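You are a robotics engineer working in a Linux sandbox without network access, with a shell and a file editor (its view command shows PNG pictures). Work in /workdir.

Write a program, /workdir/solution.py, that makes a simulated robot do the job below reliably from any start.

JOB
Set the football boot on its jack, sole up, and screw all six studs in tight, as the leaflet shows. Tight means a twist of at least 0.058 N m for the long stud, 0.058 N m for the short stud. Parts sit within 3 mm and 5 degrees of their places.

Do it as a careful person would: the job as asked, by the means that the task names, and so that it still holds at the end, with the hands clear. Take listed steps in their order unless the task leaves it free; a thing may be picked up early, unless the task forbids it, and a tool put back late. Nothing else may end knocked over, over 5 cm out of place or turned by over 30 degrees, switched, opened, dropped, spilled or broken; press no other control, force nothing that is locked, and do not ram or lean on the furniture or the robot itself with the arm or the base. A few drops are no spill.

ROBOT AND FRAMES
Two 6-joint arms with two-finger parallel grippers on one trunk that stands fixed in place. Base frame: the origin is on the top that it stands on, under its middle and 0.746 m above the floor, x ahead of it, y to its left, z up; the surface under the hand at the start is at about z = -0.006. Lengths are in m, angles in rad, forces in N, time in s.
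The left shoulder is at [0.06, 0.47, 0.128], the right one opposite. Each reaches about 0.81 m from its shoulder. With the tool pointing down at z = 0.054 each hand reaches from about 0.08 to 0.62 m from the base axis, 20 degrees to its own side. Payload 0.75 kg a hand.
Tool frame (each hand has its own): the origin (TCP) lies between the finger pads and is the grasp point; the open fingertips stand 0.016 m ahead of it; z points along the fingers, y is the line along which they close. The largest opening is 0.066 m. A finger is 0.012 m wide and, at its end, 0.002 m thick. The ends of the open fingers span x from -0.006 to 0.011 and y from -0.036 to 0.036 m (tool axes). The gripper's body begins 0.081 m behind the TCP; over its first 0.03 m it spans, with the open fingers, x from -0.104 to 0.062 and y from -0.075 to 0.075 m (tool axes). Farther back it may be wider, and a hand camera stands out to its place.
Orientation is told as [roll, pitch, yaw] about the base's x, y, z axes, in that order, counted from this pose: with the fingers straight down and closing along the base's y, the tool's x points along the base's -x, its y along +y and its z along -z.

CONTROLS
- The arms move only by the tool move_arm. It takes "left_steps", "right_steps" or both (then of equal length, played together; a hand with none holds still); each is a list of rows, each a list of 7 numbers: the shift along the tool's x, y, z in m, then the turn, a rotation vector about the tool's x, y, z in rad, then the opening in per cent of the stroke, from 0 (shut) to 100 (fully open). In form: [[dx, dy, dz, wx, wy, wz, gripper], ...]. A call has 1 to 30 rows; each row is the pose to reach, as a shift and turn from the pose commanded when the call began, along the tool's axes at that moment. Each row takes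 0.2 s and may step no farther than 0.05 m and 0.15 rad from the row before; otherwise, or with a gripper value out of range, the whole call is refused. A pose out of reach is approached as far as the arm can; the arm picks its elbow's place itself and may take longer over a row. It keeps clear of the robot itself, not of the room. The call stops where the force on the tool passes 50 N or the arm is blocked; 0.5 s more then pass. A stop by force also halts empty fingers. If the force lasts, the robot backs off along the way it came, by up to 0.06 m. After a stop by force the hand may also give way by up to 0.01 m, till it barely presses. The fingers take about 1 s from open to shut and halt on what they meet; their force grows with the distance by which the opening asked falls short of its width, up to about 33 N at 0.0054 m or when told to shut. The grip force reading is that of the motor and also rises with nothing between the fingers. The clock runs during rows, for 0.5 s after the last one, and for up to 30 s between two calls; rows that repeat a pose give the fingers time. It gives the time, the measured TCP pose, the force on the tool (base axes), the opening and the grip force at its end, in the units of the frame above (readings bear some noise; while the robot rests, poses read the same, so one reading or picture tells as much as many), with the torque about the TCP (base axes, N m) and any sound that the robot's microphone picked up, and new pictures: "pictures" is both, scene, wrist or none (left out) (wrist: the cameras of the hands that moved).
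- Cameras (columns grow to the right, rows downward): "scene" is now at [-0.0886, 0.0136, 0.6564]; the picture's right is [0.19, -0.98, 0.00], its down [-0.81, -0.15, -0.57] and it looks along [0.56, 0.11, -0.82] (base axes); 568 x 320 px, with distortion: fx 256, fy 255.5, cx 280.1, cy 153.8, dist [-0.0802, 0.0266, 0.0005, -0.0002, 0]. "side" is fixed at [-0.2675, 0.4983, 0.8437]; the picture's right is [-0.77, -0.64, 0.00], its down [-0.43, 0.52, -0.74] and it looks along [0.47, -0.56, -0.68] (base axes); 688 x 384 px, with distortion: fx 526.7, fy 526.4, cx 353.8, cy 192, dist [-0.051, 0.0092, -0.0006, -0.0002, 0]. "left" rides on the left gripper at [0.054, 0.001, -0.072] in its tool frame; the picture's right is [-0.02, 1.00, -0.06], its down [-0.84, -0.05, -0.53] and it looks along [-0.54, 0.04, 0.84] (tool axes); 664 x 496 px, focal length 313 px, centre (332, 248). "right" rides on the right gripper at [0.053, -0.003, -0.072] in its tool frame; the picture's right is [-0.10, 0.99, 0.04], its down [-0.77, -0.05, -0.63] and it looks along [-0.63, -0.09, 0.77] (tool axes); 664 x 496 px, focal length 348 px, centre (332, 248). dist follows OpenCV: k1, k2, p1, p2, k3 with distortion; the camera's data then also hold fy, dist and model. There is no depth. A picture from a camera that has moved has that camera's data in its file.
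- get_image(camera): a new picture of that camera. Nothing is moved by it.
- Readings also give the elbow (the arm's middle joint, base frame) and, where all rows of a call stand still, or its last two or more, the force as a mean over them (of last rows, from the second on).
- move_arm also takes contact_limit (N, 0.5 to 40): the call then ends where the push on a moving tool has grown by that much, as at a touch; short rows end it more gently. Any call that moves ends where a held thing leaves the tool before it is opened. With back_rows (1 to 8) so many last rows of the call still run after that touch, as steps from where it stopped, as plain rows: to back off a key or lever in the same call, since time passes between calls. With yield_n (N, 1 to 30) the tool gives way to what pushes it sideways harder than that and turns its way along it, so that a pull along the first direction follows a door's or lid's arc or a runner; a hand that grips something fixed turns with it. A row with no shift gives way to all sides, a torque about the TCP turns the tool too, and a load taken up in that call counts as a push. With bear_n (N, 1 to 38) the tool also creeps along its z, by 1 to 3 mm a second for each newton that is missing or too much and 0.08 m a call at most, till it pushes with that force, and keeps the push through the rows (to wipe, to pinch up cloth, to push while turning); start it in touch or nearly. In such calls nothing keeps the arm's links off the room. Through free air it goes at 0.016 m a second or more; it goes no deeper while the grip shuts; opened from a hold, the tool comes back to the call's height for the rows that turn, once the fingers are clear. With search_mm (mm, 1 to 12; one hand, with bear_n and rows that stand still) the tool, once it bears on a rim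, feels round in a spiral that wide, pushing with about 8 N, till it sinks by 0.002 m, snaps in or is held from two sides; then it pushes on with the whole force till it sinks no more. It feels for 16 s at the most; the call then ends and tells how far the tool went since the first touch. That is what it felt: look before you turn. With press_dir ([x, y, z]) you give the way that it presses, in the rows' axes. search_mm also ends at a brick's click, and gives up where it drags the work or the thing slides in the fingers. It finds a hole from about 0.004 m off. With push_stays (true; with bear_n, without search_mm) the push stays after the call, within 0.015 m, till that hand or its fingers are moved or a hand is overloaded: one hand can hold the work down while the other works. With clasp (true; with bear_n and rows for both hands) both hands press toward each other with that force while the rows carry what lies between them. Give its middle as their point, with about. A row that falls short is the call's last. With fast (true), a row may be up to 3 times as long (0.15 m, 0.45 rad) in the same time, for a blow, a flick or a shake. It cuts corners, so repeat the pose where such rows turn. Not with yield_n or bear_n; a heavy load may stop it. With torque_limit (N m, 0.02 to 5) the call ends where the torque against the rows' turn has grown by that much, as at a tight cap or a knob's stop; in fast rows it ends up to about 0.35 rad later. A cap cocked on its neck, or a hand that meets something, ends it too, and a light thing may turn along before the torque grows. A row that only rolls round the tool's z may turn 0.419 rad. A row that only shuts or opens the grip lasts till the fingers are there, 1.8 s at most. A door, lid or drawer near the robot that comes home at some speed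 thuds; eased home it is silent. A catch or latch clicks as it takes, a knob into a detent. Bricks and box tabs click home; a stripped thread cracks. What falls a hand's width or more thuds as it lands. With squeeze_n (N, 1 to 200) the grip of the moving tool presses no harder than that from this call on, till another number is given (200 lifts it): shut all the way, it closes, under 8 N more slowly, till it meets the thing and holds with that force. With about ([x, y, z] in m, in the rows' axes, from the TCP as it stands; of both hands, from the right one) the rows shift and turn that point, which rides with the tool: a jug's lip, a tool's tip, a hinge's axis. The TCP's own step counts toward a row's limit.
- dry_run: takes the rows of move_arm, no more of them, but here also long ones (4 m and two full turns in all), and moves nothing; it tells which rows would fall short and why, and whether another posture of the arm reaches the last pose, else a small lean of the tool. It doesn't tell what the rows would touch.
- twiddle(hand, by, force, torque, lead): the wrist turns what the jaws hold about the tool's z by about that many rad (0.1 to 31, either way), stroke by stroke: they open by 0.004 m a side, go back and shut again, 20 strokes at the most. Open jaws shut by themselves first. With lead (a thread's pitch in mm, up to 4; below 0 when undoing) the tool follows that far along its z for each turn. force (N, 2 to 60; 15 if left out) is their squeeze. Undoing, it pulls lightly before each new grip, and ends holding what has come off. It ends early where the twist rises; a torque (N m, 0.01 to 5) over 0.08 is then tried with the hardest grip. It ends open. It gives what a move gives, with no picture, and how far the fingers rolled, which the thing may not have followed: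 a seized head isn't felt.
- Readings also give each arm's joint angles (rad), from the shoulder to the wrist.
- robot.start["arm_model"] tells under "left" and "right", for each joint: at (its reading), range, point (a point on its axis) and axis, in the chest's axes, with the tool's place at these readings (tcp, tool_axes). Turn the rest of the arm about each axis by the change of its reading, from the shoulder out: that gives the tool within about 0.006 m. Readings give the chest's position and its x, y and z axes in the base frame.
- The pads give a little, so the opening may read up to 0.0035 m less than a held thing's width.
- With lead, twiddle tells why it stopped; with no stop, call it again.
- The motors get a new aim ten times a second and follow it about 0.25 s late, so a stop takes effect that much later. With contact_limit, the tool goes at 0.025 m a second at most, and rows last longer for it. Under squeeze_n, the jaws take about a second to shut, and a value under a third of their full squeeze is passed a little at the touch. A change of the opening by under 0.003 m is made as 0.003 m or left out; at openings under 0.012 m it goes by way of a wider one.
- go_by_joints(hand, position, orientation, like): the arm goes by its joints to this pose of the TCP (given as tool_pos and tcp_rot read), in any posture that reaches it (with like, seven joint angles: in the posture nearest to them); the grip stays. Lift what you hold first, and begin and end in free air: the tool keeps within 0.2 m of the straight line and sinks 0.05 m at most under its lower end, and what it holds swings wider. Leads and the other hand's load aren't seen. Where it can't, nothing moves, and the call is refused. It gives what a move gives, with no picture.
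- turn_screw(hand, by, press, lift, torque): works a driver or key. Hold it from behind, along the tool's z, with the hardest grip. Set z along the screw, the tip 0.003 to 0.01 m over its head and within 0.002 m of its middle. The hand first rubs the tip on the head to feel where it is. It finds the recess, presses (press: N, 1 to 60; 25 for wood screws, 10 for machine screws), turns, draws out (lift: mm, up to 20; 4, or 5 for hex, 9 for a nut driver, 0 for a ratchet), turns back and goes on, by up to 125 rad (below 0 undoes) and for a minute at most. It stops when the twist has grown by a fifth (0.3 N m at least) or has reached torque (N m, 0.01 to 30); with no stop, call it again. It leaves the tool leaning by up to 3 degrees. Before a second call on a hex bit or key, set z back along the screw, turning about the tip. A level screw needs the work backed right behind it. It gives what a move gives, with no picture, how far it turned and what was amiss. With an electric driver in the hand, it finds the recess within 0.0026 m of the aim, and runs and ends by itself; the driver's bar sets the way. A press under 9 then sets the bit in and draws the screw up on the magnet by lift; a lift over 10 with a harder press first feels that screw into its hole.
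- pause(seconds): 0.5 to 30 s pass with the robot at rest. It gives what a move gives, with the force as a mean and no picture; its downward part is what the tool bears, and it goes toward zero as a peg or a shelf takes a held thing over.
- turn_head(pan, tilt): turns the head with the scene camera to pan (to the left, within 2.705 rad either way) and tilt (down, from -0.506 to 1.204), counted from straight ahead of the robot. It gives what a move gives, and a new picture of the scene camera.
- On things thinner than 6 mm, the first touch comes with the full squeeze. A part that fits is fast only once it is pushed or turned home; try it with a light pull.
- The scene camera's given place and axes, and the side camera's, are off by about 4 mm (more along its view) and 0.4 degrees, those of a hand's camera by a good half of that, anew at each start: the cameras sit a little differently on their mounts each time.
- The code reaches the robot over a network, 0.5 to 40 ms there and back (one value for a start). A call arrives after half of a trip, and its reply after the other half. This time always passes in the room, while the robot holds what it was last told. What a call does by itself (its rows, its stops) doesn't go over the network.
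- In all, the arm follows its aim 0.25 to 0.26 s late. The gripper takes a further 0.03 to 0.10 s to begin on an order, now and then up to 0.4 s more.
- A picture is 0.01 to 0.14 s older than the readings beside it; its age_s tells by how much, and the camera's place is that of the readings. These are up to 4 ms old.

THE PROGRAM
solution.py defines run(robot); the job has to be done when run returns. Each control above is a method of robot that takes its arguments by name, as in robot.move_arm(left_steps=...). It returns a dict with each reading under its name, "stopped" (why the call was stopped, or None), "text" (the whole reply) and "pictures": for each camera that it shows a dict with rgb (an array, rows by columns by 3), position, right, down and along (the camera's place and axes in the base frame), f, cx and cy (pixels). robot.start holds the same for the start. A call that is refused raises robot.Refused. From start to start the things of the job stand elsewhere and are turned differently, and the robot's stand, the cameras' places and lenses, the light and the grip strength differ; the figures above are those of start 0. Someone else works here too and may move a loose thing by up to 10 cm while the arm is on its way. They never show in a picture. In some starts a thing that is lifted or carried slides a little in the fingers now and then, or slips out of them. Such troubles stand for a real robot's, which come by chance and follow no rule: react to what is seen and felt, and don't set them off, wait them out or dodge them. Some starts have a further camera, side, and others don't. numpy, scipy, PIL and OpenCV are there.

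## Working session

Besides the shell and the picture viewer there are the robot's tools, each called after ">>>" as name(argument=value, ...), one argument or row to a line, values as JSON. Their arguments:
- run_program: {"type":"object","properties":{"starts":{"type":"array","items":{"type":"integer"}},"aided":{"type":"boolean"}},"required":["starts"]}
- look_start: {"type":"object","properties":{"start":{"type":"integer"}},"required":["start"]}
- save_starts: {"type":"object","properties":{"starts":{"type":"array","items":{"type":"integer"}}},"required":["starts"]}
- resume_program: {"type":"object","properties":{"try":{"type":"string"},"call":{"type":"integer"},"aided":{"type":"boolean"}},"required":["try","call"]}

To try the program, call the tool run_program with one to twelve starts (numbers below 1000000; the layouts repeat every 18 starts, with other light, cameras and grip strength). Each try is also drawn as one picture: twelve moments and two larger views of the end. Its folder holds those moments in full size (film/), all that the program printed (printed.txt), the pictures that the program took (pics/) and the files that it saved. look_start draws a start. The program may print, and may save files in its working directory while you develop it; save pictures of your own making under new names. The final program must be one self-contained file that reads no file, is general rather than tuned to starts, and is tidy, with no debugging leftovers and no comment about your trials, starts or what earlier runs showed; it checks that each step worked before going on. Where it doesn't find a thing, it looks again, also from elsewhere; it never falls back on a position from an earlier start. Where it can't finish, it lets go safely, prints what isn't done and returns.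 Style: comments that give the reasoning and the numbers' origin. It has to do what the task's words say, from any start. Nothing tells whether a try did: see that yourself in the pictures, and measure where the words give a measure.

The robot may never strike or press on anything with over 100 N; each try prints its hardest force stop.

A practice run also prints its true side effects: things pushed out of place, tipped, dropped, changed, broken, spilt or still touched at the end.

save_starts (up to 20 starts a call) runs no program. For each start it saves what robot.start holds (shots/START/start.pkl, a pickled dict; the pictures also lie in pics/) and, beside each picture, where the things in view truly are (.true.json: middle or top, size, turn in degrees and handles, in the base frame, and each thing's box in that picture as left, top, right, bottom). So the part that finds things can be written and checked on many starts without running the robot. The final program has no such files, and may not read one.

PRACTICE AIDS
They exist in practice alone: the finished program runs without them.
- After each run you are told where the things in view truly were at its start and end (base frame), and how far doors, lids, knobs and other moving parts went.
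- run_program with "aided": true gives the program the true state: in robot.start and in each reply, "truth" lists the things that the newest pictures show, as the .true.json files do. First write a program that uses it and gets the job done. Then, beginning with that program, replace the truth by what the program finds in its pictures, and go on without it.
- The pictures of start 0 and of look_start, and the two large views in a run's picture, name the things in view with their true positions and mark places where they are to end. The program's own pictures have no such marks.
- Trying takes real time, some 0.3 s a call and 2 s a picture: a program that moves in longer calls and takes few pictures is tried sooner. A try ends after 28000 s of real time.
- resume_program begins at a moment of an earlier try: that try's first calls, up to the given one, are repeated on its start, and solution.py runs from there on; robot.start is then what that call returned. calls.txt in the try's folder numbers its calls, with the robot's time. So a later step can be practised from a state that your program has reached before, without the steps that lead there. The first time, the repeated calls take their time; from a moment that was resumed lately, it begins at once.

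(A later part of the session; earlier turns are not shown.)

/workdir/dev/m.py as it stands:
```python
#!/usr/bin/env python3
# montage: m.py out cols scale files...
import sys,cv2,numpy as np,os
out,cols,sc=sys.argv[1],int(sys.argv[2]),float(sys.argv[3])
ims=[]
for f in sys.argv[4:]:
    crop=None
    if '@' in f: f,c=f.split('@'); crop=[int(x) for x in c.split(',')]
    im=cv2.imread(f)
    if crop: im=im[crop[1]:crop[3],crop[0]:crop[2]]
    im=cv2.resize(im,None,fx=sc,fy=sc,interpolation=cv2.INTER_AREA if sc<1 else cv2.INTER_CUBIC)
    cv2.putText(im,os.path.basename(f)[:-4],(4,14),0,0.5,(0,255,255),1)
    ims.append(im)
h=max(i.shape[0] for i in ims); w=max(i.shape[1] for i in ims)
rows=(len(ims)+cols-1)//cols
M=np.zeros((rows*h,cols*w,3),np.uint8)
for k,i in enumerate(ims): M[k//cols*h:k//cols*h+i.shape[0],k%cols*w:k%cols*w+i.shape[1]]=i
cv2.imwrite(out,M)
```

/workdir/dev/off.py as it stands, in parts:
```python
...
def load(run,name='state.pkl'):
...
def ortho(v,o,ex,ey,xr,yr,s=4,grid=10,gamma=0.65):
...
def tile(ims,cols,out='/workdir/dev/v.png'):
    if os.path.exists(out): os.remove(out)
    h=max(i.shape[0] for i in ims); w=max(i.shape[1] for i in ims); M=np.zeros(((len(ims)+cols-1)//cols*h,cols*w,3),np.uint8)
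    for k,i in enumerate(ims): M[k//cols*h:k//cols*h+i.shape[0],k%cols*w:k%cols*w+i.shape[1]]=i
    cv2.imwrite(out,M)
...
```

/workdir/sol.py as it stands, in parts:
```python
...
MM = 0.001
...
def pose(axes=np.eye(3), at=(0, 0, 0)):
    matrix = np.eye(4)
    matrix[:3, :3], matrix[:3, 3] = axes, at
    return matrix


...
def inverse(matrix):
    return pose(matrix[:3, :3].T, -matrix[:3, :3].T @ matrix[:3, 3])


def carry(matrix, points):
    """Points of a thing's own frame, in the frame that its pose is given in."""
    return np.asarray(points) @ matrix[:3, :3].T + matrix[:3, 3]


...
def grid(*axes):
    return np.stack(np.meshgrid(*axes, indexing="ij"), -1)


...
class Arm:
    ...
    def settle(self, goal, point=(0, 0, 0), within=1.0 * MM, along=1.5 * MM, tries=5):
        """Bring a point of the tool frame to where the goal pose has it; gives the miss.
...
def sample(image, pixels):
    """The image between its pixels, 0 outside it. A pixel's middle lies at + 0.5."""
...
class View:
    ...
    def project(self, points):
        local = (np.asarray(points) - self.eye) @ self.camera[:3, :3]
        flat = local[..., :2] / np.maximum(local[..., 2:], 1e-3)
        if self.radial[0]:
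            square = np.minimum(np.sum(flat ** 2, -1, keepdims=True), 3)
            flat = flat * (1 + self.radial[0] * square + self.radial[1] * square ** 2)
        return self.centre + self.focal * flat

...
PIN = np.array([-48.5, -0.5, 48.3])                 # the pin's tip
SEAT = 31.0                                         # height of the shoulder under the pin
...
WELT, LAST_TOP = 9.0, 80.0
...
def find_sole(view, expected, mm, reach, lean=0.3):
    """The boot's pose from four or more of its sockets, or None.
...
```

```bash
cd /workdir && cat runs/019_start0/log.txt | cut -c1-150
```

```text
 162    0 restored left [-0.4   0.22  0.35 -0.23 -1.39 -0.47]
 162    0 restored right [-0.35  0.86 -1.07 -0.13 -0.03 -0.39]
 163    1 sock 0 [[-0.04, 0.48, 0.0], [-0.12, 0.59, 0.0]]
 163    1 inhand 0.3370200051275014 [-2.97  0.04 -0.48] [ -6.03 -11.31 -18.35]
 163    1 inhand 0.3583420634631361 [-0.03  0.02  0.24] [-24.09  25.48 -15.93]
 169    7 ('above', (6, 0)) [5.26 0.06 2.84] [-19.56   6.85] w15.4 g33 F[-0.7 10.  -2.6] T[ 0.01  0.3  -0.12] 
 170    8 0 [5.09 0.28 2.14] [-15.45   2.17] w15.4 g33 F[-2.2  8.8 -1. ] T[-0.13 -0.14  0.03] 
 171    9 -4 [5.02 0.28 1.75] [-17.45  -0.95] w15.4 g34 F[-4.2 -4.6  5.4] T[ 0.09 -0.11  0.17] 
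 172   10 inhand 0.3292005176459113 [0.19 0.59 0.71] [-25.97  19.81   7.82]
 172   10 sock 1 [[4.94, 2.77, 0.0], [1.98, 2.89, -0.0]]
 173   11 ('short', [0.261, -0.079, 0.116], 151.0, 1)
 174   12 ('wiggle', 3, 0.025) [4.72 0.16 0.59] [-10.99  -7.56] w15.4 g33 F[-3.2  2.7  8.6] T[-0.21 -0.36  0.02] 
 175   13 ('wiggle', 3, -0.025) [4.78 0.25 0.69] [-15.78  -5.79] w15.4 g33 F[-7.3 -0.6  4.1] T[-0.1   0.32 -0.22] 
 177   14 ('wiggle', 4, 0.025) [4.7  0.07 0.7 ] [-16.16  -2.85] w15.4 g33 F[-2.1 -0.6  1.3] T[0.16 0.05 0.13] 
 178   15 ('wiggle', 4, -0.025) [4.77 0.18 0.57] [-14.54  -3.96] w15.4 g33 F[-7.4 -9.2 10.9] T[-0.09  0.05 -0.07] 
 180   17 up [ 5.99 -0.11  4.65] [-5.48  7.34] w15.4 g34 F[-1.1  2.1 -9. ] T[-0.05 -0.05  0.01] 
 181   18 inhand 0.34276255943572104 [0.12 0.7  0.55] [-31.13  20.4   10.3 ]
 181   18 sock 3 [[2.12, -0.44, 0.0], [-0.86, 0.54, 0.0]]
 181   18 ([0.266, -0.015, 0.068], -74.0, 1)
 187   24 ('above', (0, 4)) [-1.11  0.84  5.08] [-2.56  2.76] w15.8 g34 F[-16.4 -24.7  15.3] T[-1.14  0.13 -0.5 ] 
 188   25 0 [-1.11  0.89  5.05] [-2.62 -0.99] w15.8 g33 F[-18.9 -30.9  20.5] T[-1.33  0.09 -0.49] 
 189   27 -4 [-1.06  1.    4.87] [-7.8  -8.88] w15.8 g33 F[-18.3 -20.8  26.7] T[-1.31  0.26 -0.66] 
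 190   27 inhand 0.3345252350465308 [-0.38  0.55  0.39] [-29.44  21.24 -22.09]
 190   27 sock 4 [[-0.29, 2.54, 0.0], [-3.55, 2.91, 0.0]]
 191   28 ('short', [0.262, -0.076, 0.12], 149.0, 2)
 192   29 ('wiggle', 3, 0.025) [-1.22  1.    4.77] [ -3.58 -16.68] w15.8 g33 F[-16.5 -18.9  27.8] T[-1.4  -0.11 -0.58] 
 193   30 ('wiggle', 3, -0.025) [-1.18  1.04  4.72] [ -6.8  -16.13] w15.9 g33 F[-21.4 -30.7  24.2] T[-0.2   0.62 -0.19] 
 195   32 ('wiggle', 4, 0.025) [-1.06  1.06  4.86] [ -8.36 -14.88] w15.8 g33 F[-18.  -28.9  20.9] T[-0.12  0.13 -0.15] 
 196   33 ('wiggle', 4, -0.025) [-1.06  1.07  4.76] [ -8.33 -14.83] w15.9 g34 F[-21.8 -26.   30.4] T[-1.85  0.14 -1.22] 
 198   35 up [-0.95  1.39  5.73] [ 6.79 -4.01] w15.8 g33 F[-18.5 -37.5  10.9] T[-0.06  0.08 -0.04] 
 199   36 inhand 0.35813748961742 [0.02 0.63 0.57] [-29.44  20.95 -11.18]
 199   36 sock 6 [[0.53, 0.37, 0.0], [-2.82, 1.08, 0.0]]
 199   36 ([0.266, -0.013, 0.068], -74.0, 2)
 205   42 ('above', (-3, 0)) [-1.34 -1.26  5.79] [  8.13 -21.91] w15.9 g33 F[-13.5 -25.1  27.8] T[-1.35 -0.15 -0.59] 
 206   44 0 [-1.73 -1.92  4.49] [  1.4  -19.88] w15.9 g33 F[-15.4 -30.5  32. ] T[-1.19  0.1  -0.51] 
 207   46    ! move_arm ['stops so far: 1, the hardest at 55 N', 'stopped in row 6 (right hand): the force on the tool passed its limit at 55 N (the r
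 207   46 -4 [-1.89 -2.45  4.1 ] [ -0.69 -19.62] w15.8 g33 F[ 0.6 -3.4 -1.7] T[ 0.1  -0.05  0.04] stopped in row 6 (right hand): the force on the tool
 208   46 inhand 0.35158811708462406 [0.17 0.59 0.62] [-30.16  22.52 -21.21]
 208   46 sock 7 [[-0.78, -0.36, 0.0], [-4.42, 0.21, 0.0]]
 209   47 ('short', [0.261, -0.076, 0.119], 147.0, 2)
 210   48    ! move_arm ['stops so far: 1, the hardest at 55 N']
 210   48 ('wiggle', 3, 0.025) [-4.44 -4.08  1.51] [ 19.15 -19.7 ] w15.6 g33 F[ 0.4 -0.2  2.1] T[ 0.28 -0.12  0.03] 
 211   49    ! move_arm ['stops so far: 1, the hardest at 55 N']
 211   49 ('wiggle', 3, -0.025) [-0.04 -2.59  5.92] [-10.82 -14.69] w15.6 g33 F[-0.8 -3.5 -1.5] T[-0.26  0.11 -0.07] 
 212   50    ! move_arm ['stops so far: 1, the hardest at 55 N']
 213   51    ! move_arm ['stops so far: 1, the hardest at 55 N']
 213   51 ('wiggle', 4, 0.025) [-4.93 -4.07  3.69] [  5.89 -10.75] w15.4 g33 F[ 1.1  3.5 -2.8] T[ 0.18 -0.02  0.23] 
 214   52    ! move_arm ['stops so far: 1, the hardest at 55 N']
 214   52 ('wiggle', 4, -0.025) [-1.71 -3.31  3.26] [  1.97 -17.68] w15.4 g33 F[-2.6 -0.6  5.6] T[-0.26  0.18 -0.11] 
 215   53    ! move_arm ['stops so far: 1, the hardest at 55 N']
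 216   54    ! move_arm ['stops so far: 1, the hardest at 55 N']
 216   54 up [-2.79 -2.39  4.87] [ 0.66 -1.77] w15.4 g33 F[ -0.5 -10.5  -2.1] T[ 0.14  0.16 -0.11] 
 217   55 inhand 0.32380453720282715 [-0.21  0.83  0.57] [-71.01  14.81   7.01]
 217   55 sock 9 [[0.84, 0.43, 0.0], [-3.93, 1.78, 0.0]]
 217   55 ([0.266, -0.013, 0.068], -73.0, 3)
 218   56    ! move_arm ['stops so far: 1, the hardest at 55 N']
 219   57    ! move_arm ['stops so far: 1, the hardest at 55 N']
 220   58    ! move_arm ['stops so far: 1, the hardest at 55 N']
 221   58    ! move_arm ['stops so far: 1, the hardest at 55 N']
 222   59    ! move_arm ['stops so far: 1, the hardest at 55 N']
 223   60    ! move_arm ['stops so far: 1, the hardest at 55 N']
 223   60 ('above', (0, -2)) [-1.19 -2.91  4.05] [-3.28 -2.14] w15.3 g33 F[ -9.5 -12.3  12.3] T[-0.17  0.04 -0.23] 
 224   62    ! move_arm ['stops so far: 1, the hardest at 55 N']
 224   62 0 [-0.84 -3.06  3.69] [-6.07 -4.47] w15.3 g33 F[-11.3 -12.1  18.7] T[-0.46  0.   -0.19] 
 225   63    ! move_arm ['stops so far: 1, the hardest at 55 N']
 225   63 -4 [-0.91 -3.28  3.32] [-8.92 -7.09] w15.4 g33 F[-11.1 -11.9  20.2] T[-0.19 -0.22  0.08] 
 226   64 inhand 0.30456923149443427 [-0.19  1.02  0.64] [-52.47  -3.1   34.69]
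 226   64 sock 10 [[1.0, 0.69, 0.0], [-4.51, 1.39, 0.0]]
 227   65 ('short', [0.262, -0.077, 0.119], 143.0, 4)
 228   66    ! move_arm ['stops so far: 1, the hardest at 55 N']
 228   66 ('wiggle', 3, 0.025) [-1.4  -3.74  2.62] [ -2.41 -18.87] w15.4 g33 F[-8.1 -9.5 20.8] T[-0.46 -0.49 -0.15] 
 229   67    ! move_arm ['stops so far: 1, the hardest at 55 N']
 229   67 ('wiggle', 3, -0.025) [-1.26 -3.81  2.62] [-11.86 -11.74] w15.4 g33 F[-14.2 -15.   18.7] T[ 0.21  0.17 -0.06] 
 230   67    ! move_arm ['stops so far: 1, the hardest at 55 N']
 231   68    ! move_arm ['stops so far: 1, the hardest at 55 N']
 231   68 ('wiggle', 4, 0.025) [-1.23 -3.88  2.55] [-14.29 -11.84] w15.3 g33 F[-7.4 -2.7 16. ] T[-0.2  -0.06 -0.09] 
 232   69    ! move_arm ['stops so far: 1, the hardest at 55 N']
 232   69 ('wiggle', 4, -0.025) [-1.25 -3.9   2.42] [-12.72 -13.06] w15.4 g33 F[-14.4 -16.6  23. ] T[-0.73 -0.22 -0.5 ] 
 233   70    ! move_arm ['stops so far: 1, the hardest at 55 N']
 234   71    ! move_arm ['stops so far: 1, the hardest at 55 N']
 234   71 up [-0.88 -2.85  3.66] [ 3.77 -0.21] w15.3 g33 F[ -9.5 -15.9   8. ] T[-0.2  -0.14 -0.21] 
 235   72 inhand 0.32892353078748165 [-0.33  1.3   0.26] [-68.08   7.28   9.16]
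 235   72 sock 12 [[-0.28, 0.08, 0.0]]
 235   72 ([0.267, -0.013, 0.068], -72.0, 3)
 236   73    ! move_arm ['stops so far: 1, the hardest at 55 N']
 237   74    ! move_arm ['stops so far: 1, the hardest at 55 N']
 238   75    ! move_arm ['stops so far: 1, the hardest at 55 N']
 239   76    ! move_arm ['stops so far: 1, the hardest at 55 N']
 240   77    ! move_arm ['stops so far: 1, the hardest at 55 N']
 241   78    ! move_arm ['stops so far: 1, the hardest at 55 N']
 241   78 ('above', (1.5, 0)) [-1.14 -2.15  5.38] [-2.68  2.73] w15.4 g33 F[-23.8 -24.5  30. ] T[-1.24  0.55 -0.82] 
 242   80    ! move_arm ['stops so far: 2, the hardest at 55 N', 'stopped in row 5 (right hand): the force on the tool passed its limit at 55 N (the r
 242   80 0 [-1.31 -2.21  5.93] [-5.16  2.63] w15.1 g33 F[-0.3 -5.4 -0.8] T[ 0.08 -0.03  0.04] stopped in row 5 (right hand): the force on the tool pa
 243   82    ! move_arm ['stops so far: 2, the hardest at 55 N']
 243   82 -4 [-1.55 -3.03  4.26] [-16.     1.81] w15.1 g33 F[-7.8 -3.8 14.4] T[-0.27 -0.07 -0.17] 
 244   82 inhand 0.28096245318304913 [-0.45  0.53  0.74] [-60.13  -0.82   3.04]
 244   82 sock 13 [[0.75, -0.01, 0.0], [-4.65, 0.89, 0.0]]
 245   83 ('short', [0.262, -0.076, 0.12], 138.0, 3)
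 246   85    ! move_arm ['stops so far: 2, the hardest at 55 N']
 246   85 ('wiggle', 3, 0.025) [-2.15 -4.14  3.06] [-6.97 -1.21] w15.0 g33 F[-6.4 -8.3 14.6] T[-0.09 -0.52  0.11] 
 247   86    ! move_arm ['stops so far: 2, the hardest at 55 N']
 247   86 ('wiggle', 3, -0.025) [-1.98 -4.14  3.2 ] [-18.58   8.17] w15.0 g33 F[-7.9 -6.6 10.3] T[-0.11  0.28 -0.32] 
 248   87    ! move_arm ['stops so far: 2, the hardest at 55 N']
 249   88    ! move_arm ['stops so far: 2, the hardest at 55 N']
 249   88 ('wiggle', 4, 0.025) [-1.96 -4.34  3.03] [-19.75   9.96] w15.0 g33 F[-2.6 -1.   9. ] T[ 0.05 -0.31 -0.04] 
 250   89    ! move_arm ['stops so far: 2, the hardest at 55 N']
 250   89 ('wiggle', 4, -0.025) [-2.11 -4.19  2.96] [-16.54   5.87] w14.9 g33 F[-9.4 -8.7 17.9] T[-0.58 -0.23 -0.43] 
 251   91    ! move_arm ['stops so far: 2, the hardest at 55 N']
 252   93    ! move_arm ['stops so far: 2, the hardest at 55 N']
 252   93 up [-1.08 -2.24  5.56] [8.43 7.62] w14.9 g33 F[-3.2 -9.3 -3.3] T[-0.1   0.05  0.03] 
 253   93 inhand 0.27598276265258026 [-0.08  1.04  0.72] [-48.35   7.51 -17.38]
 253   93 sock 15 [[0.8, 1.02, 0.0]]
 253   93 ([0.267, -0.013, 0.068], -72.0, 3)
 254   95    ! move_arm ['stops so far: 2, the hardest at 55 N']
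 255   96    ! move_arm ['stops so far: 2, the hardest at 55 N']
 256   97    ! move_arm ['stops so far: 2, the hardest at 55 N']
 257   98    ! move_arm ['stops so far: 2, the hardest at 55 N']
 258   99    ! move_arm ['stops so far: 2, the hardest at 55 N']
 259  100    ! move_arm ['stops so far: 2, the hardest at 55 N']
 259  100 ('above', (0, 0)) [-2.38 -2.67  5.72] [-4.37  3.87] w14.9 g33 F[-19.9 -22.9  25.3] T[-1.11  0.4  -0.76] 
 260  102    ! move_arm ['stops so far: 2, the hardest at 55 N']
 260  102 0 [-3.37 -1.89  5.66] [-14.21  -1.99] w13.8 g33 F[-23.9 -28.4  33. ] T[-0.68  0.38 -0.45] 
 261  104    ! move_arm ['stops so far: 2, the hardest at 55 N']
 261  104 -4 [-3.37 -2.25  4.87] [-21.83  -2.92] w13.7 g32 F[-22.3 -23.1  34.5] T[-1.17  0.   -0.68] 
 262  105 inhand 0.2452533390291331 [-0.35 -1.22  0.56] [-71.98  14.64 -12.81]
 262  105 sock 16 [[1.02, 0.26, 0.0]]
 263  106 ('short', [0.263, -0.075, 0.121], 122.0, 4)
 264  107    ! move_arm ['stops so far: 2, the hardest at 55 N']
 264  107 ('wiggle', 3, 0.025) [-3.48 -2.44  4.53] [-20.17  -4.06] w13.7 g33 F[-19.7 -23.8  34.3] T[-1.14 -0.43 -0.7 ] 
 265  109    ! move_arm ['stops so far: 2, the hardest at 55 N']
 265  109 ('wiggle', 3, -0.025) [-3.44 -2.38  4.59] [-23.4   -3.54] w13.7 g33 F[-24.7 -26.6  32.5] T[-1.11  0.25 -1.01] 
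 266  110    ! move_arm ['stops so far: 3, the hardest at 55 N', 'stopped in row 2 (right hand): the force on the tool passed its limit at 55 N (the r
 267  111    ! move_arm ['stops so far: 3, the hardest at 55 N']
 267  111 ('wiggle', 4, 0.025) [-3.43 -2.42  4.51] [-24.17  -1.16] w13.7 g32 F[-18.7 -19.6  29.5] T[-0.87 -0.2  -0.55] 
 268  112    ! move_arm ['stops so far: 4, the hardest at 55 N', 'stopped in row 2 (right hand): the force on the tool passed its limit at 53 N (the r
 268  112 ('wiggle', 4, -0.025) [-3.55 -2.74  4.88] [-22.16  -1.69] w13.7 g32 F[ 0.1 -3.5 -1.5] T[ 0.05  0.   -0.02] stopped in row 2 (right hand): th
 269  114    ! move_arm ['stops so far: 5, the hardest at 57 N', 'stopped in row 2 (right hand): the force on the tool passed its limit at 57 N (the r
 270  115    ! move_arm ['stops so far: 5, the hardest at 57 N']
 270  115 up [-4.03 -2.66  5.21] [-0.17 10.72] w13.7 g33 F[ -5.4 -14.8   0.3] T[-0.13 -0.1   0.01] 
 271  116 inhand 0.22320244360279354 [ 0.62 -1.37  0.28] [-34.12  22.98 -29.41]
 271  116 sock 18 [[-1.11, -0.48, -0.0]]
 271  116 ([0.267, -0.013, 0.068], -72.0, 3)
```

```bash
cd /workdir && d=runs/019_start0; python3 dev/m.py dev/v.png 3 1.3 $d/v000.png@100,40,450,320 $d/v001.png@100,40,450,320 $d/v003.png@100,40,450,320 runs/012_start0/v010.png@150,100,500,380 $d/v002.png@150,100,500,380 $d/v005.png@150,100,500,380; ls runs/012_start0; cat runs/012_start0/log.txt | cut -c1-200
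```

```text
calls.txt
cp160.pkl
cp162.pkl
film
film.png
log.txt
pics
printed.txt
solution.py
state.pkl
v000.png
v001.png
v002.png
v003.png
v004.png
v005.png
v006.png
v007.png
v008.png
v009.png
v010.png
 134   53 restored left [-0.43  0.98 -1.82  0.29  0.08  0.11]
 134   53 restored right [-0.18  0.16 -0.29 -0.    0.14 -0.17]
 140   62 boot [ 4.   -1.48 -0.75] [-2.12 -4.97  9.89] ([0.264, -0.015, 0.065], -77.0, 0)
 142   63 boot [ 3.65 -1.73 -0.9 ] [ 4.57 -4.56 11.19] ([0.264, -0.015, 0.065], -77.0, 0)
 144   66 0.49330111808511634 [ 257.01 -304.79   -0.33] ('short', [0.258, -0.304, 0.002], -148.0, 90)
 146   69 0.5511915057668062 [1.33 0.85 0.7 ]
 148   71 0.5253413629247099 [1.66 1.15 0.63]
 151   73 [0.11 0.13 0.32]
 153   74 w15.4 g33 F[-2.3  0.9  0.2] T[0.09 0.09 0.02] 
 156   76 1.0471975511965976 [ 1.44  0.47  1.46 -0.71  1.57 -1.04]
 160   83 ('short', [0.251, -0.082, 0.118], 151.0, 2) [250.35 -79.5  118.75]
 160   83 checkpoint 160 stud over socket
 162   88 checkpoint 162 watching
```

View /workdir/dev/v.png

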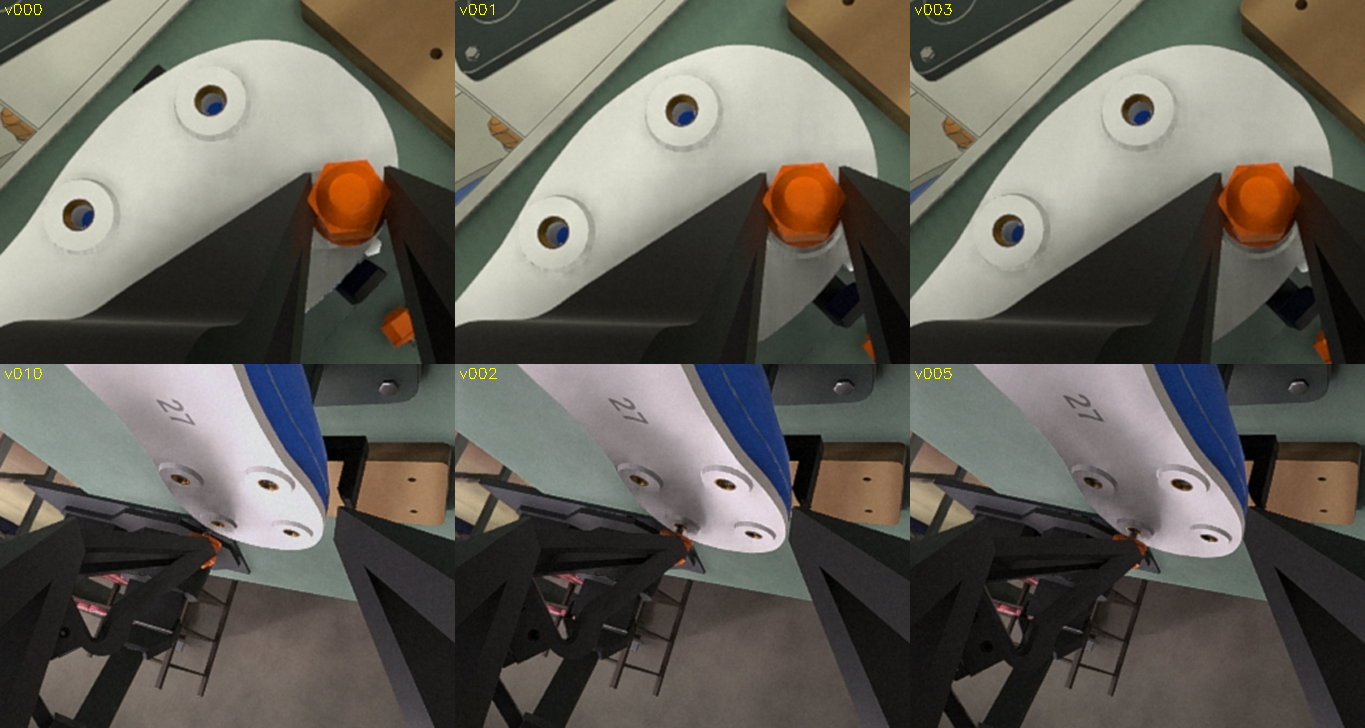

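```bash
cd /workdir
cat start0/pics/000_scene.json | head -c 1500; echo; cat shots/0/pics/*scene*.true.json | head -c 1800; ls runs/018_start0/film
```

```text
{"position": [-0.0886, 0.0136, 0.6564], "right": [0.1878, -0.9822, 0.0], "down": [-0.806, -0.1541, -0.5715], "along": [0.5613, 0.1073, -0.8206], "f": 256.0, "cx": 280.1, "cy": 153.8, "fy": 255.5, "dist": [-0.0802, 0.0266, 0.0005, -0.0002, 0], "model": "radial", "age_s": 0.107}
{"time_s": 0.0, "things": [{"name": "football boot", "centre": [0.278, 0.18, 0.034], "size": [0.182, 0.074, 0.08], "yaw": -162.0, "tilt": 180, "foot_top_z": [-0.006, 0.074], "box": [237, 135, 263, 200]}, {"name": "long stud", "centre": [0.246, -0.271, 0.002], "size": [0.015, 0.017, 0.023], "yaw": -180.0, "tilt": 90, "foot_top_z": [-0.006, 0.009], "box": [401, 203, 409, 211]}, {"name": "long stud", "centre": [0.353, -0.266, 0.002], "size": [0.015, 0.017, 0.023], "yaw": 103.0, "tilt": 90, "foot_top_z": [-0.006, 0.009], "box": [397, 170, 405, 177]}, {"name": "short stud", "centre": [0.303, 0.022, 0.011], "size": [0.015, 0.017, 0.02], "yaw": 146.0, "tilt": 90, "foot_top_z": [0.004, 0.019], "box": [300, 168, 306, 174]}, {"name": "short stud", "centre": [0.208, -0.091, 0.002], "size": [0.015, 0.017, 0.02], "yaw": 4.0, "tilt": 90, "foot_top_z": [-0.006, 0.009], "box": [336, 205, 343, 212]}, {"name": "short stud", "centre": [0.258, -0.304, 0.002], "size": [0.015, 0.017, 0.02], "yaw": -148.0, "tilt": 90, "foot_top_z": [-0.006, 0.009], "box": [414, 202, 421, 209]}, {"name": "short stud", "centre": [0.328, -0.309, 0.002], "size": [0.015, 0.017, 0.02], "yaw": -128.0, "tilt": 90, "foot_top_z": [-0.006, 0.009], "box": [413, 180, 420, 187]}, {"name": "leaflet", "centre": [0.494, -0.037, 0.127], "size": [0.42, 0.193, 0.265], "yaw": -77.0, "tilt": 0, "foot_top_z":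 [-0.006, 0.26], "box": [260, 46, 417, 153]}]}00_444s.png
01_444s.png
02_469s.png
03_469s.png
04_469s.png
05_469s.png
06_494s.png
07_494s.png
08_494s.png
09_494s.png
10_502s.png
11_502s.png
```

View /workdir/runs/018_start0/film.png

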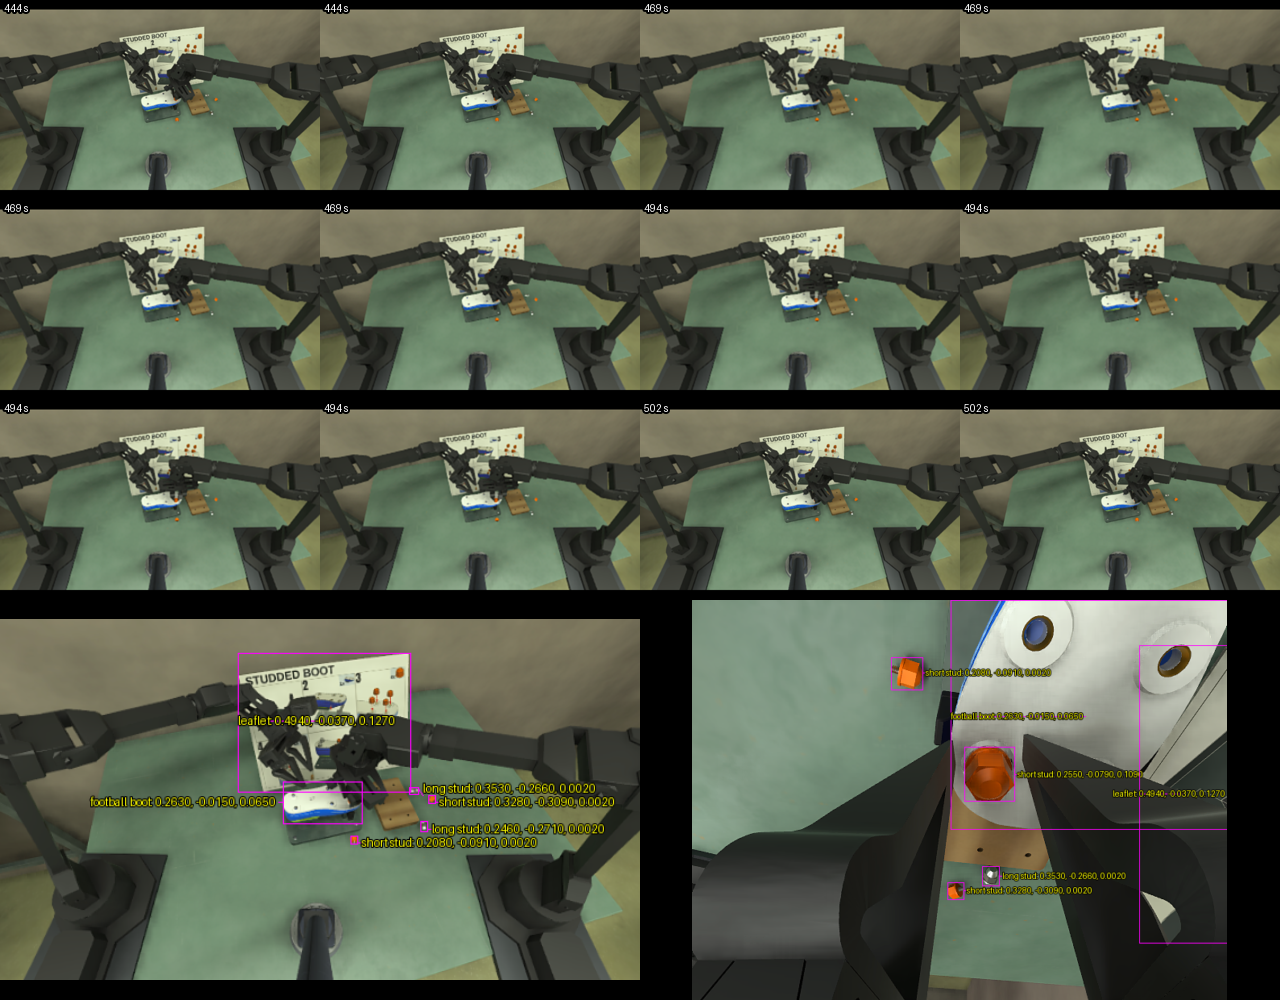

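```bash
cd /workdir/dev && cat > t2.py <<'EOF'
from off import *
w,V,S=load('012_start0'); b=w.bench; mm=b.mm
seat=b.jack@pose(np.diag([1.,-1,-1]),np.r_[PIN[:2],SEAT+LAST_TOP]*mm)
ims=[]
for v in V[:2]:
    B=find_sole(v,seat,mm,.02); print((inverse(B)@v.camera)[:3,3]*1e3)
    k=mm/MM
    ims.append(ortho(v,carry(B,[0,0,2*mm]),B[:3,0]*k,B[:3,1]*k,(-55,150),(-45,55),s=6,gamma=1.2))
tile(ims,1)
EOF
python3 t2.py
```

```text
[  77.4    24.51 -196.47]
[  51.22   55.36 -177.95]
```

View /workdir/dev/v.png

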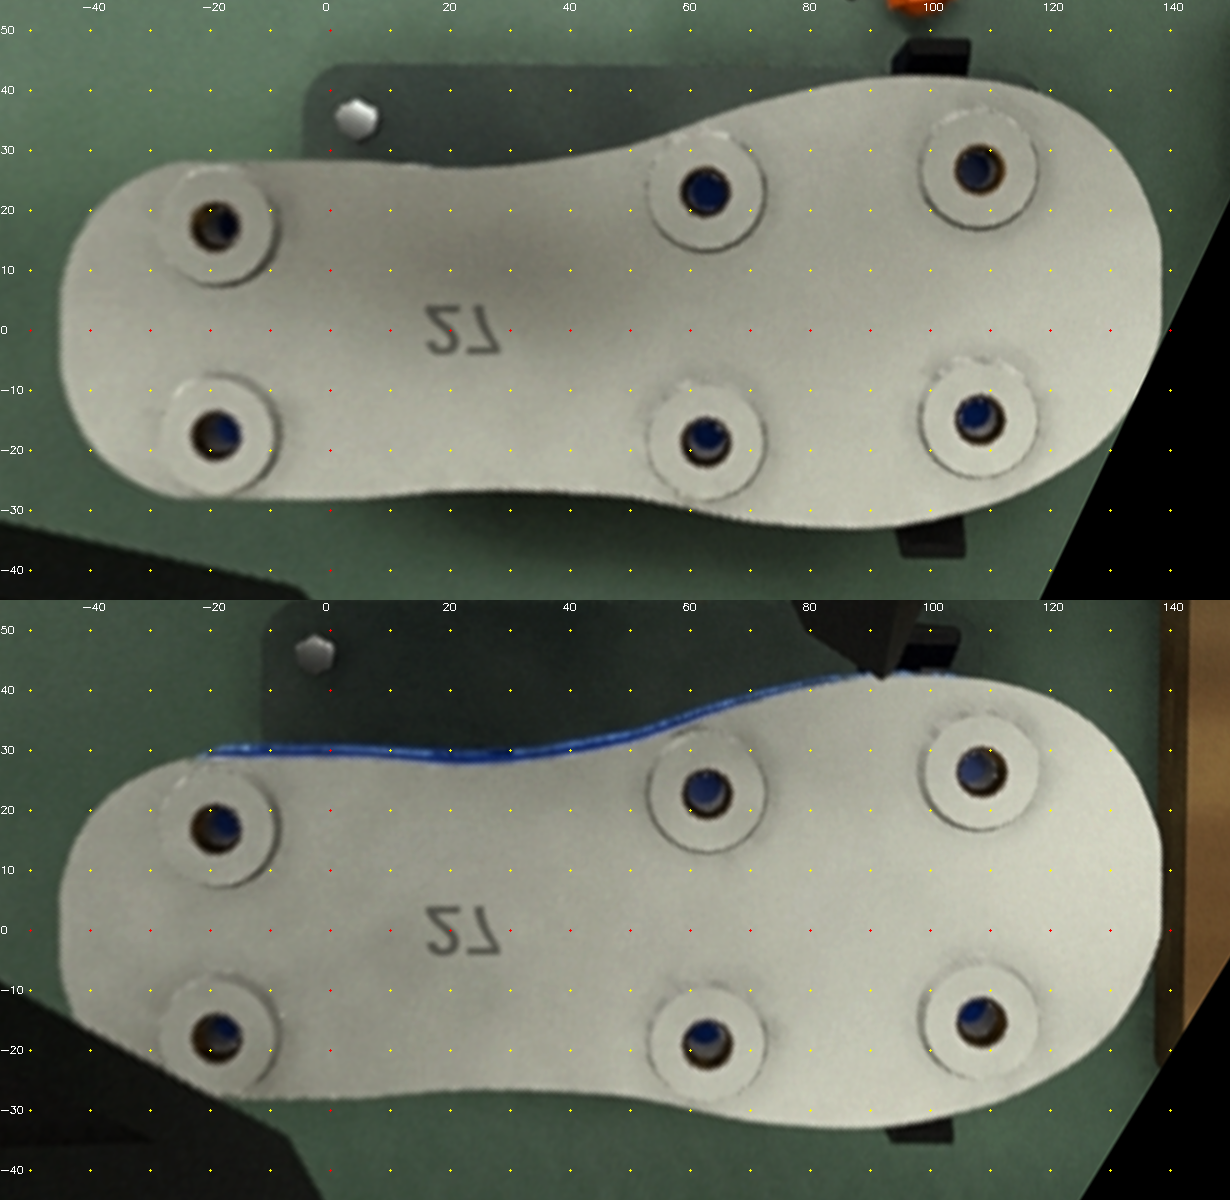

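```bash
cd /workdir/dev && cat > t2.py <<'EOF'
from off import *
import json,glob
w,V,S=load('012_start0'); b=w.bench; mm=b.mm
seat=b.jack@pose(np.diag([1.,-1,-1]),np.r_[PIN[:2],SEAT+LAST_TOP]*mm)
v=V[0]; B=find_sole(v,seat,mm,.02)
g=grid(np.arange(-55,150,.1),np.arange(-45,55,.1),[2.])[:,:,0]
im=np.vstack([sample(v.rgb[...,0].astype(np.float32),v.project(carry(B,p*mm))) for p in np.array_split(g,8)])
m=ndimage.binary_fill_holes(im>(cv2.dilate(im,np.ones((41,41)))+cv2.erode(im,np.ones((41,41))))/2-0*im) 
m=ndimage.binary_fill_holes(im>120).astype(np.uint8)
c=max(cv2.findContours(m,cv2.RETR_EXTERNAL,cv2.CHAIN_APPROX_NONE)[0],key=cv2.contourArea)
c=ndimage.gaussian_filter1d(c[:,0].astype(np.float32),12,axis=0,mode='wrap')
p=cv2.approxPolyDP(c,3.2,True)[:,0]; P=np.c_[p[:,1]*.1-55,p[:,0]*.1-45]; print(len(P),[(round(float(x),1),round(float(y),1)) for x,y in P])
for k in range(18):
    T={}
    for f in glob.glob('/workdir/shots/%d/pics/*.true.json'%k):
        for t in json.load(open(f))['things']: T[tuple(t['centre'])]=t
    print(k,' '.join('%s(%d,%d,%d)y%d%s'%(t['name'][0],*np.array(t['centre'])*1e3,t['yaw'],'' if t['tilt']==90 else ' T%d'%t['tilt']) for t in T.values() if 'stud' in t['name']))
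EOF
python3 t2.py
```

```text
43 [(-45.1, -6.6), (-43.1, -13.8), (-41.2, -17.5), (-39.1, -20.3), (-33.4, -24.9), (-29.6, -26.8), (-26.3, -27.7), (-2.2, -28.3), (18.1, -26.8), (36.9, -26.8), (50.6, -27.8), (72.3, -32.1), (86.2, -33.0), (93.8, -32.7), (106.3, -30.1), (114.0, -27.6), (123.4, -22.7), (129.5, -17.7), (133.7, -12.0), (138.1, -1.9), (138.6, 2.0), (138.4, 14.1), (136.2, 21.5), (132.9, 27.9), (128.3, 33.3), (122.9, 37.2), (117.6, 39.7), (110.0, 41.5), (98.8, 42.3), (89.5, 42.0), (82.0, 40.8), (69.6, 37.6), (49.3, 30.6), (30.7, 27.4), (21.9, 26.8), (5.6, 28.1), (-23.4, 28.3), (-28.6, 27.3), (-33.4, 25.1), (-37.0, 22.5), (-40.1, 19.2), (-42.8, 14.5), (-45.0, 6.6)]
0 l(246,-271,2)y-180 l(353,-266,2)y103 s(303,22,11)y146 s(208,-91,2)y4 s(258,-304,2)y-148 s(328,-309,2)y-128
1 l(230,-145,-3)y159 l(444,109,-3)y175 s(306,16,7)y74 s(210,-217,-3)y19 s(223,-4,-3)y-59 s(475,43,-3)y160
2 l(143,42,3)y59 l(261,-280,3)y76 s(107,-66,3)y-162 s(322,-28,3)y168 s(294,-166,3)y3 s(144,-250,3)y143
3 l(208,-17,4)y18 l(294,-230,4)y125 s(348,-79,4)y-94 s(350,-211,4)y-153 s(343,-126,4)y-113 s(125,-242,4)y139
4 l(295,54,4)y76 l(340,-40,4)y-82 s(153,32,4)y70 s(384,-156,4)y-48 s(298,141,4)y-5 s(253,-81,4)y-77
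5 l(381,26,7)y169 l(189,123,17)y45 s(126,-32,7)y146 s(265,103,17)y157 s(160,-157,7)y-97 s(208,93,17)y-9
6 l(306,-76,-2)y-85 l(189,120,-2)y96 s(417,-75,-2)y46 s(151,-25,-2)y93 s(315,140,-1)y175 T45 s(291,24,7)y60
7 l(265,-12,1)y-67 l(237,40,1)y105 s(224,-47,1)y-122 s(470,-179,1)y62 s(286,102,10)y49 s(483,-114,1)y-61
8 l(194,-173,5)y167 l(287,-52,15)y-51 s(308,-163,5)y40 s(368,-79,5)y149 s(229,80,5)y148 s(291,-323,5)y81
9 l(277,-36,16)y35 l(282,-301,6)y55 s(344,-71,16)y7 s(315,-120,6)y-107 s(247,47,16)y64 s(234,-223,6)y134
10 l(378,-231,1)y82 l(285,-225,1)y105 s(405,96,1)y-136 s(398,-54,1)y-13 s(281,56,10)y-9 s(207,-93,1)y-161
11 l(336,-126,-1)y157 l(253,-13,8)y175 s(357,-234,-1)y121 s(155,24,-1)y52 s(247,-91,8)y-151 s(106,-209,-1)y-177
12 l(213,-80,2)y7 l(369,-38,2)y11 s(281,-45,11)y-5 s(270,7,11)y104 s(380,-176,2)y-93 s(188,-140,2)y-96
13 l(280,68,2)y-93 l(175,52,2)y-126 s(333,-101,2)y142 s(117,-195,2)y-161 s(396,-45,2)y-58 s(388,37,2)y-30
14 l(315,-22,3)y5 l(193,-117,3)y5 s(254,-109,3)y-33 s(373,-169,3)y-127 s(172,-19,3)y-60 s(281,115,3)y-128
15 l(184,-168,6)y-51 l(414,-69,6)y37 s(228,-290,6)y100 s(269,0,16)y-180 s(336,90,6)y-157 s(221,-112,6)y48
16 l(223,44,5)y-34 l(171,-87,5)y53 s(434,-138,5)y-119 s(276,85,14)y164 s(421,127,5)y-69 s(330,-224,5)y38
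17 l(94,-102,1)y89 l(127,-245,1)y-179 s(372,34,1)y112 s(91,-159,1)y-101 s(163,9,1)y109 s(161,-268,1)y-127
```

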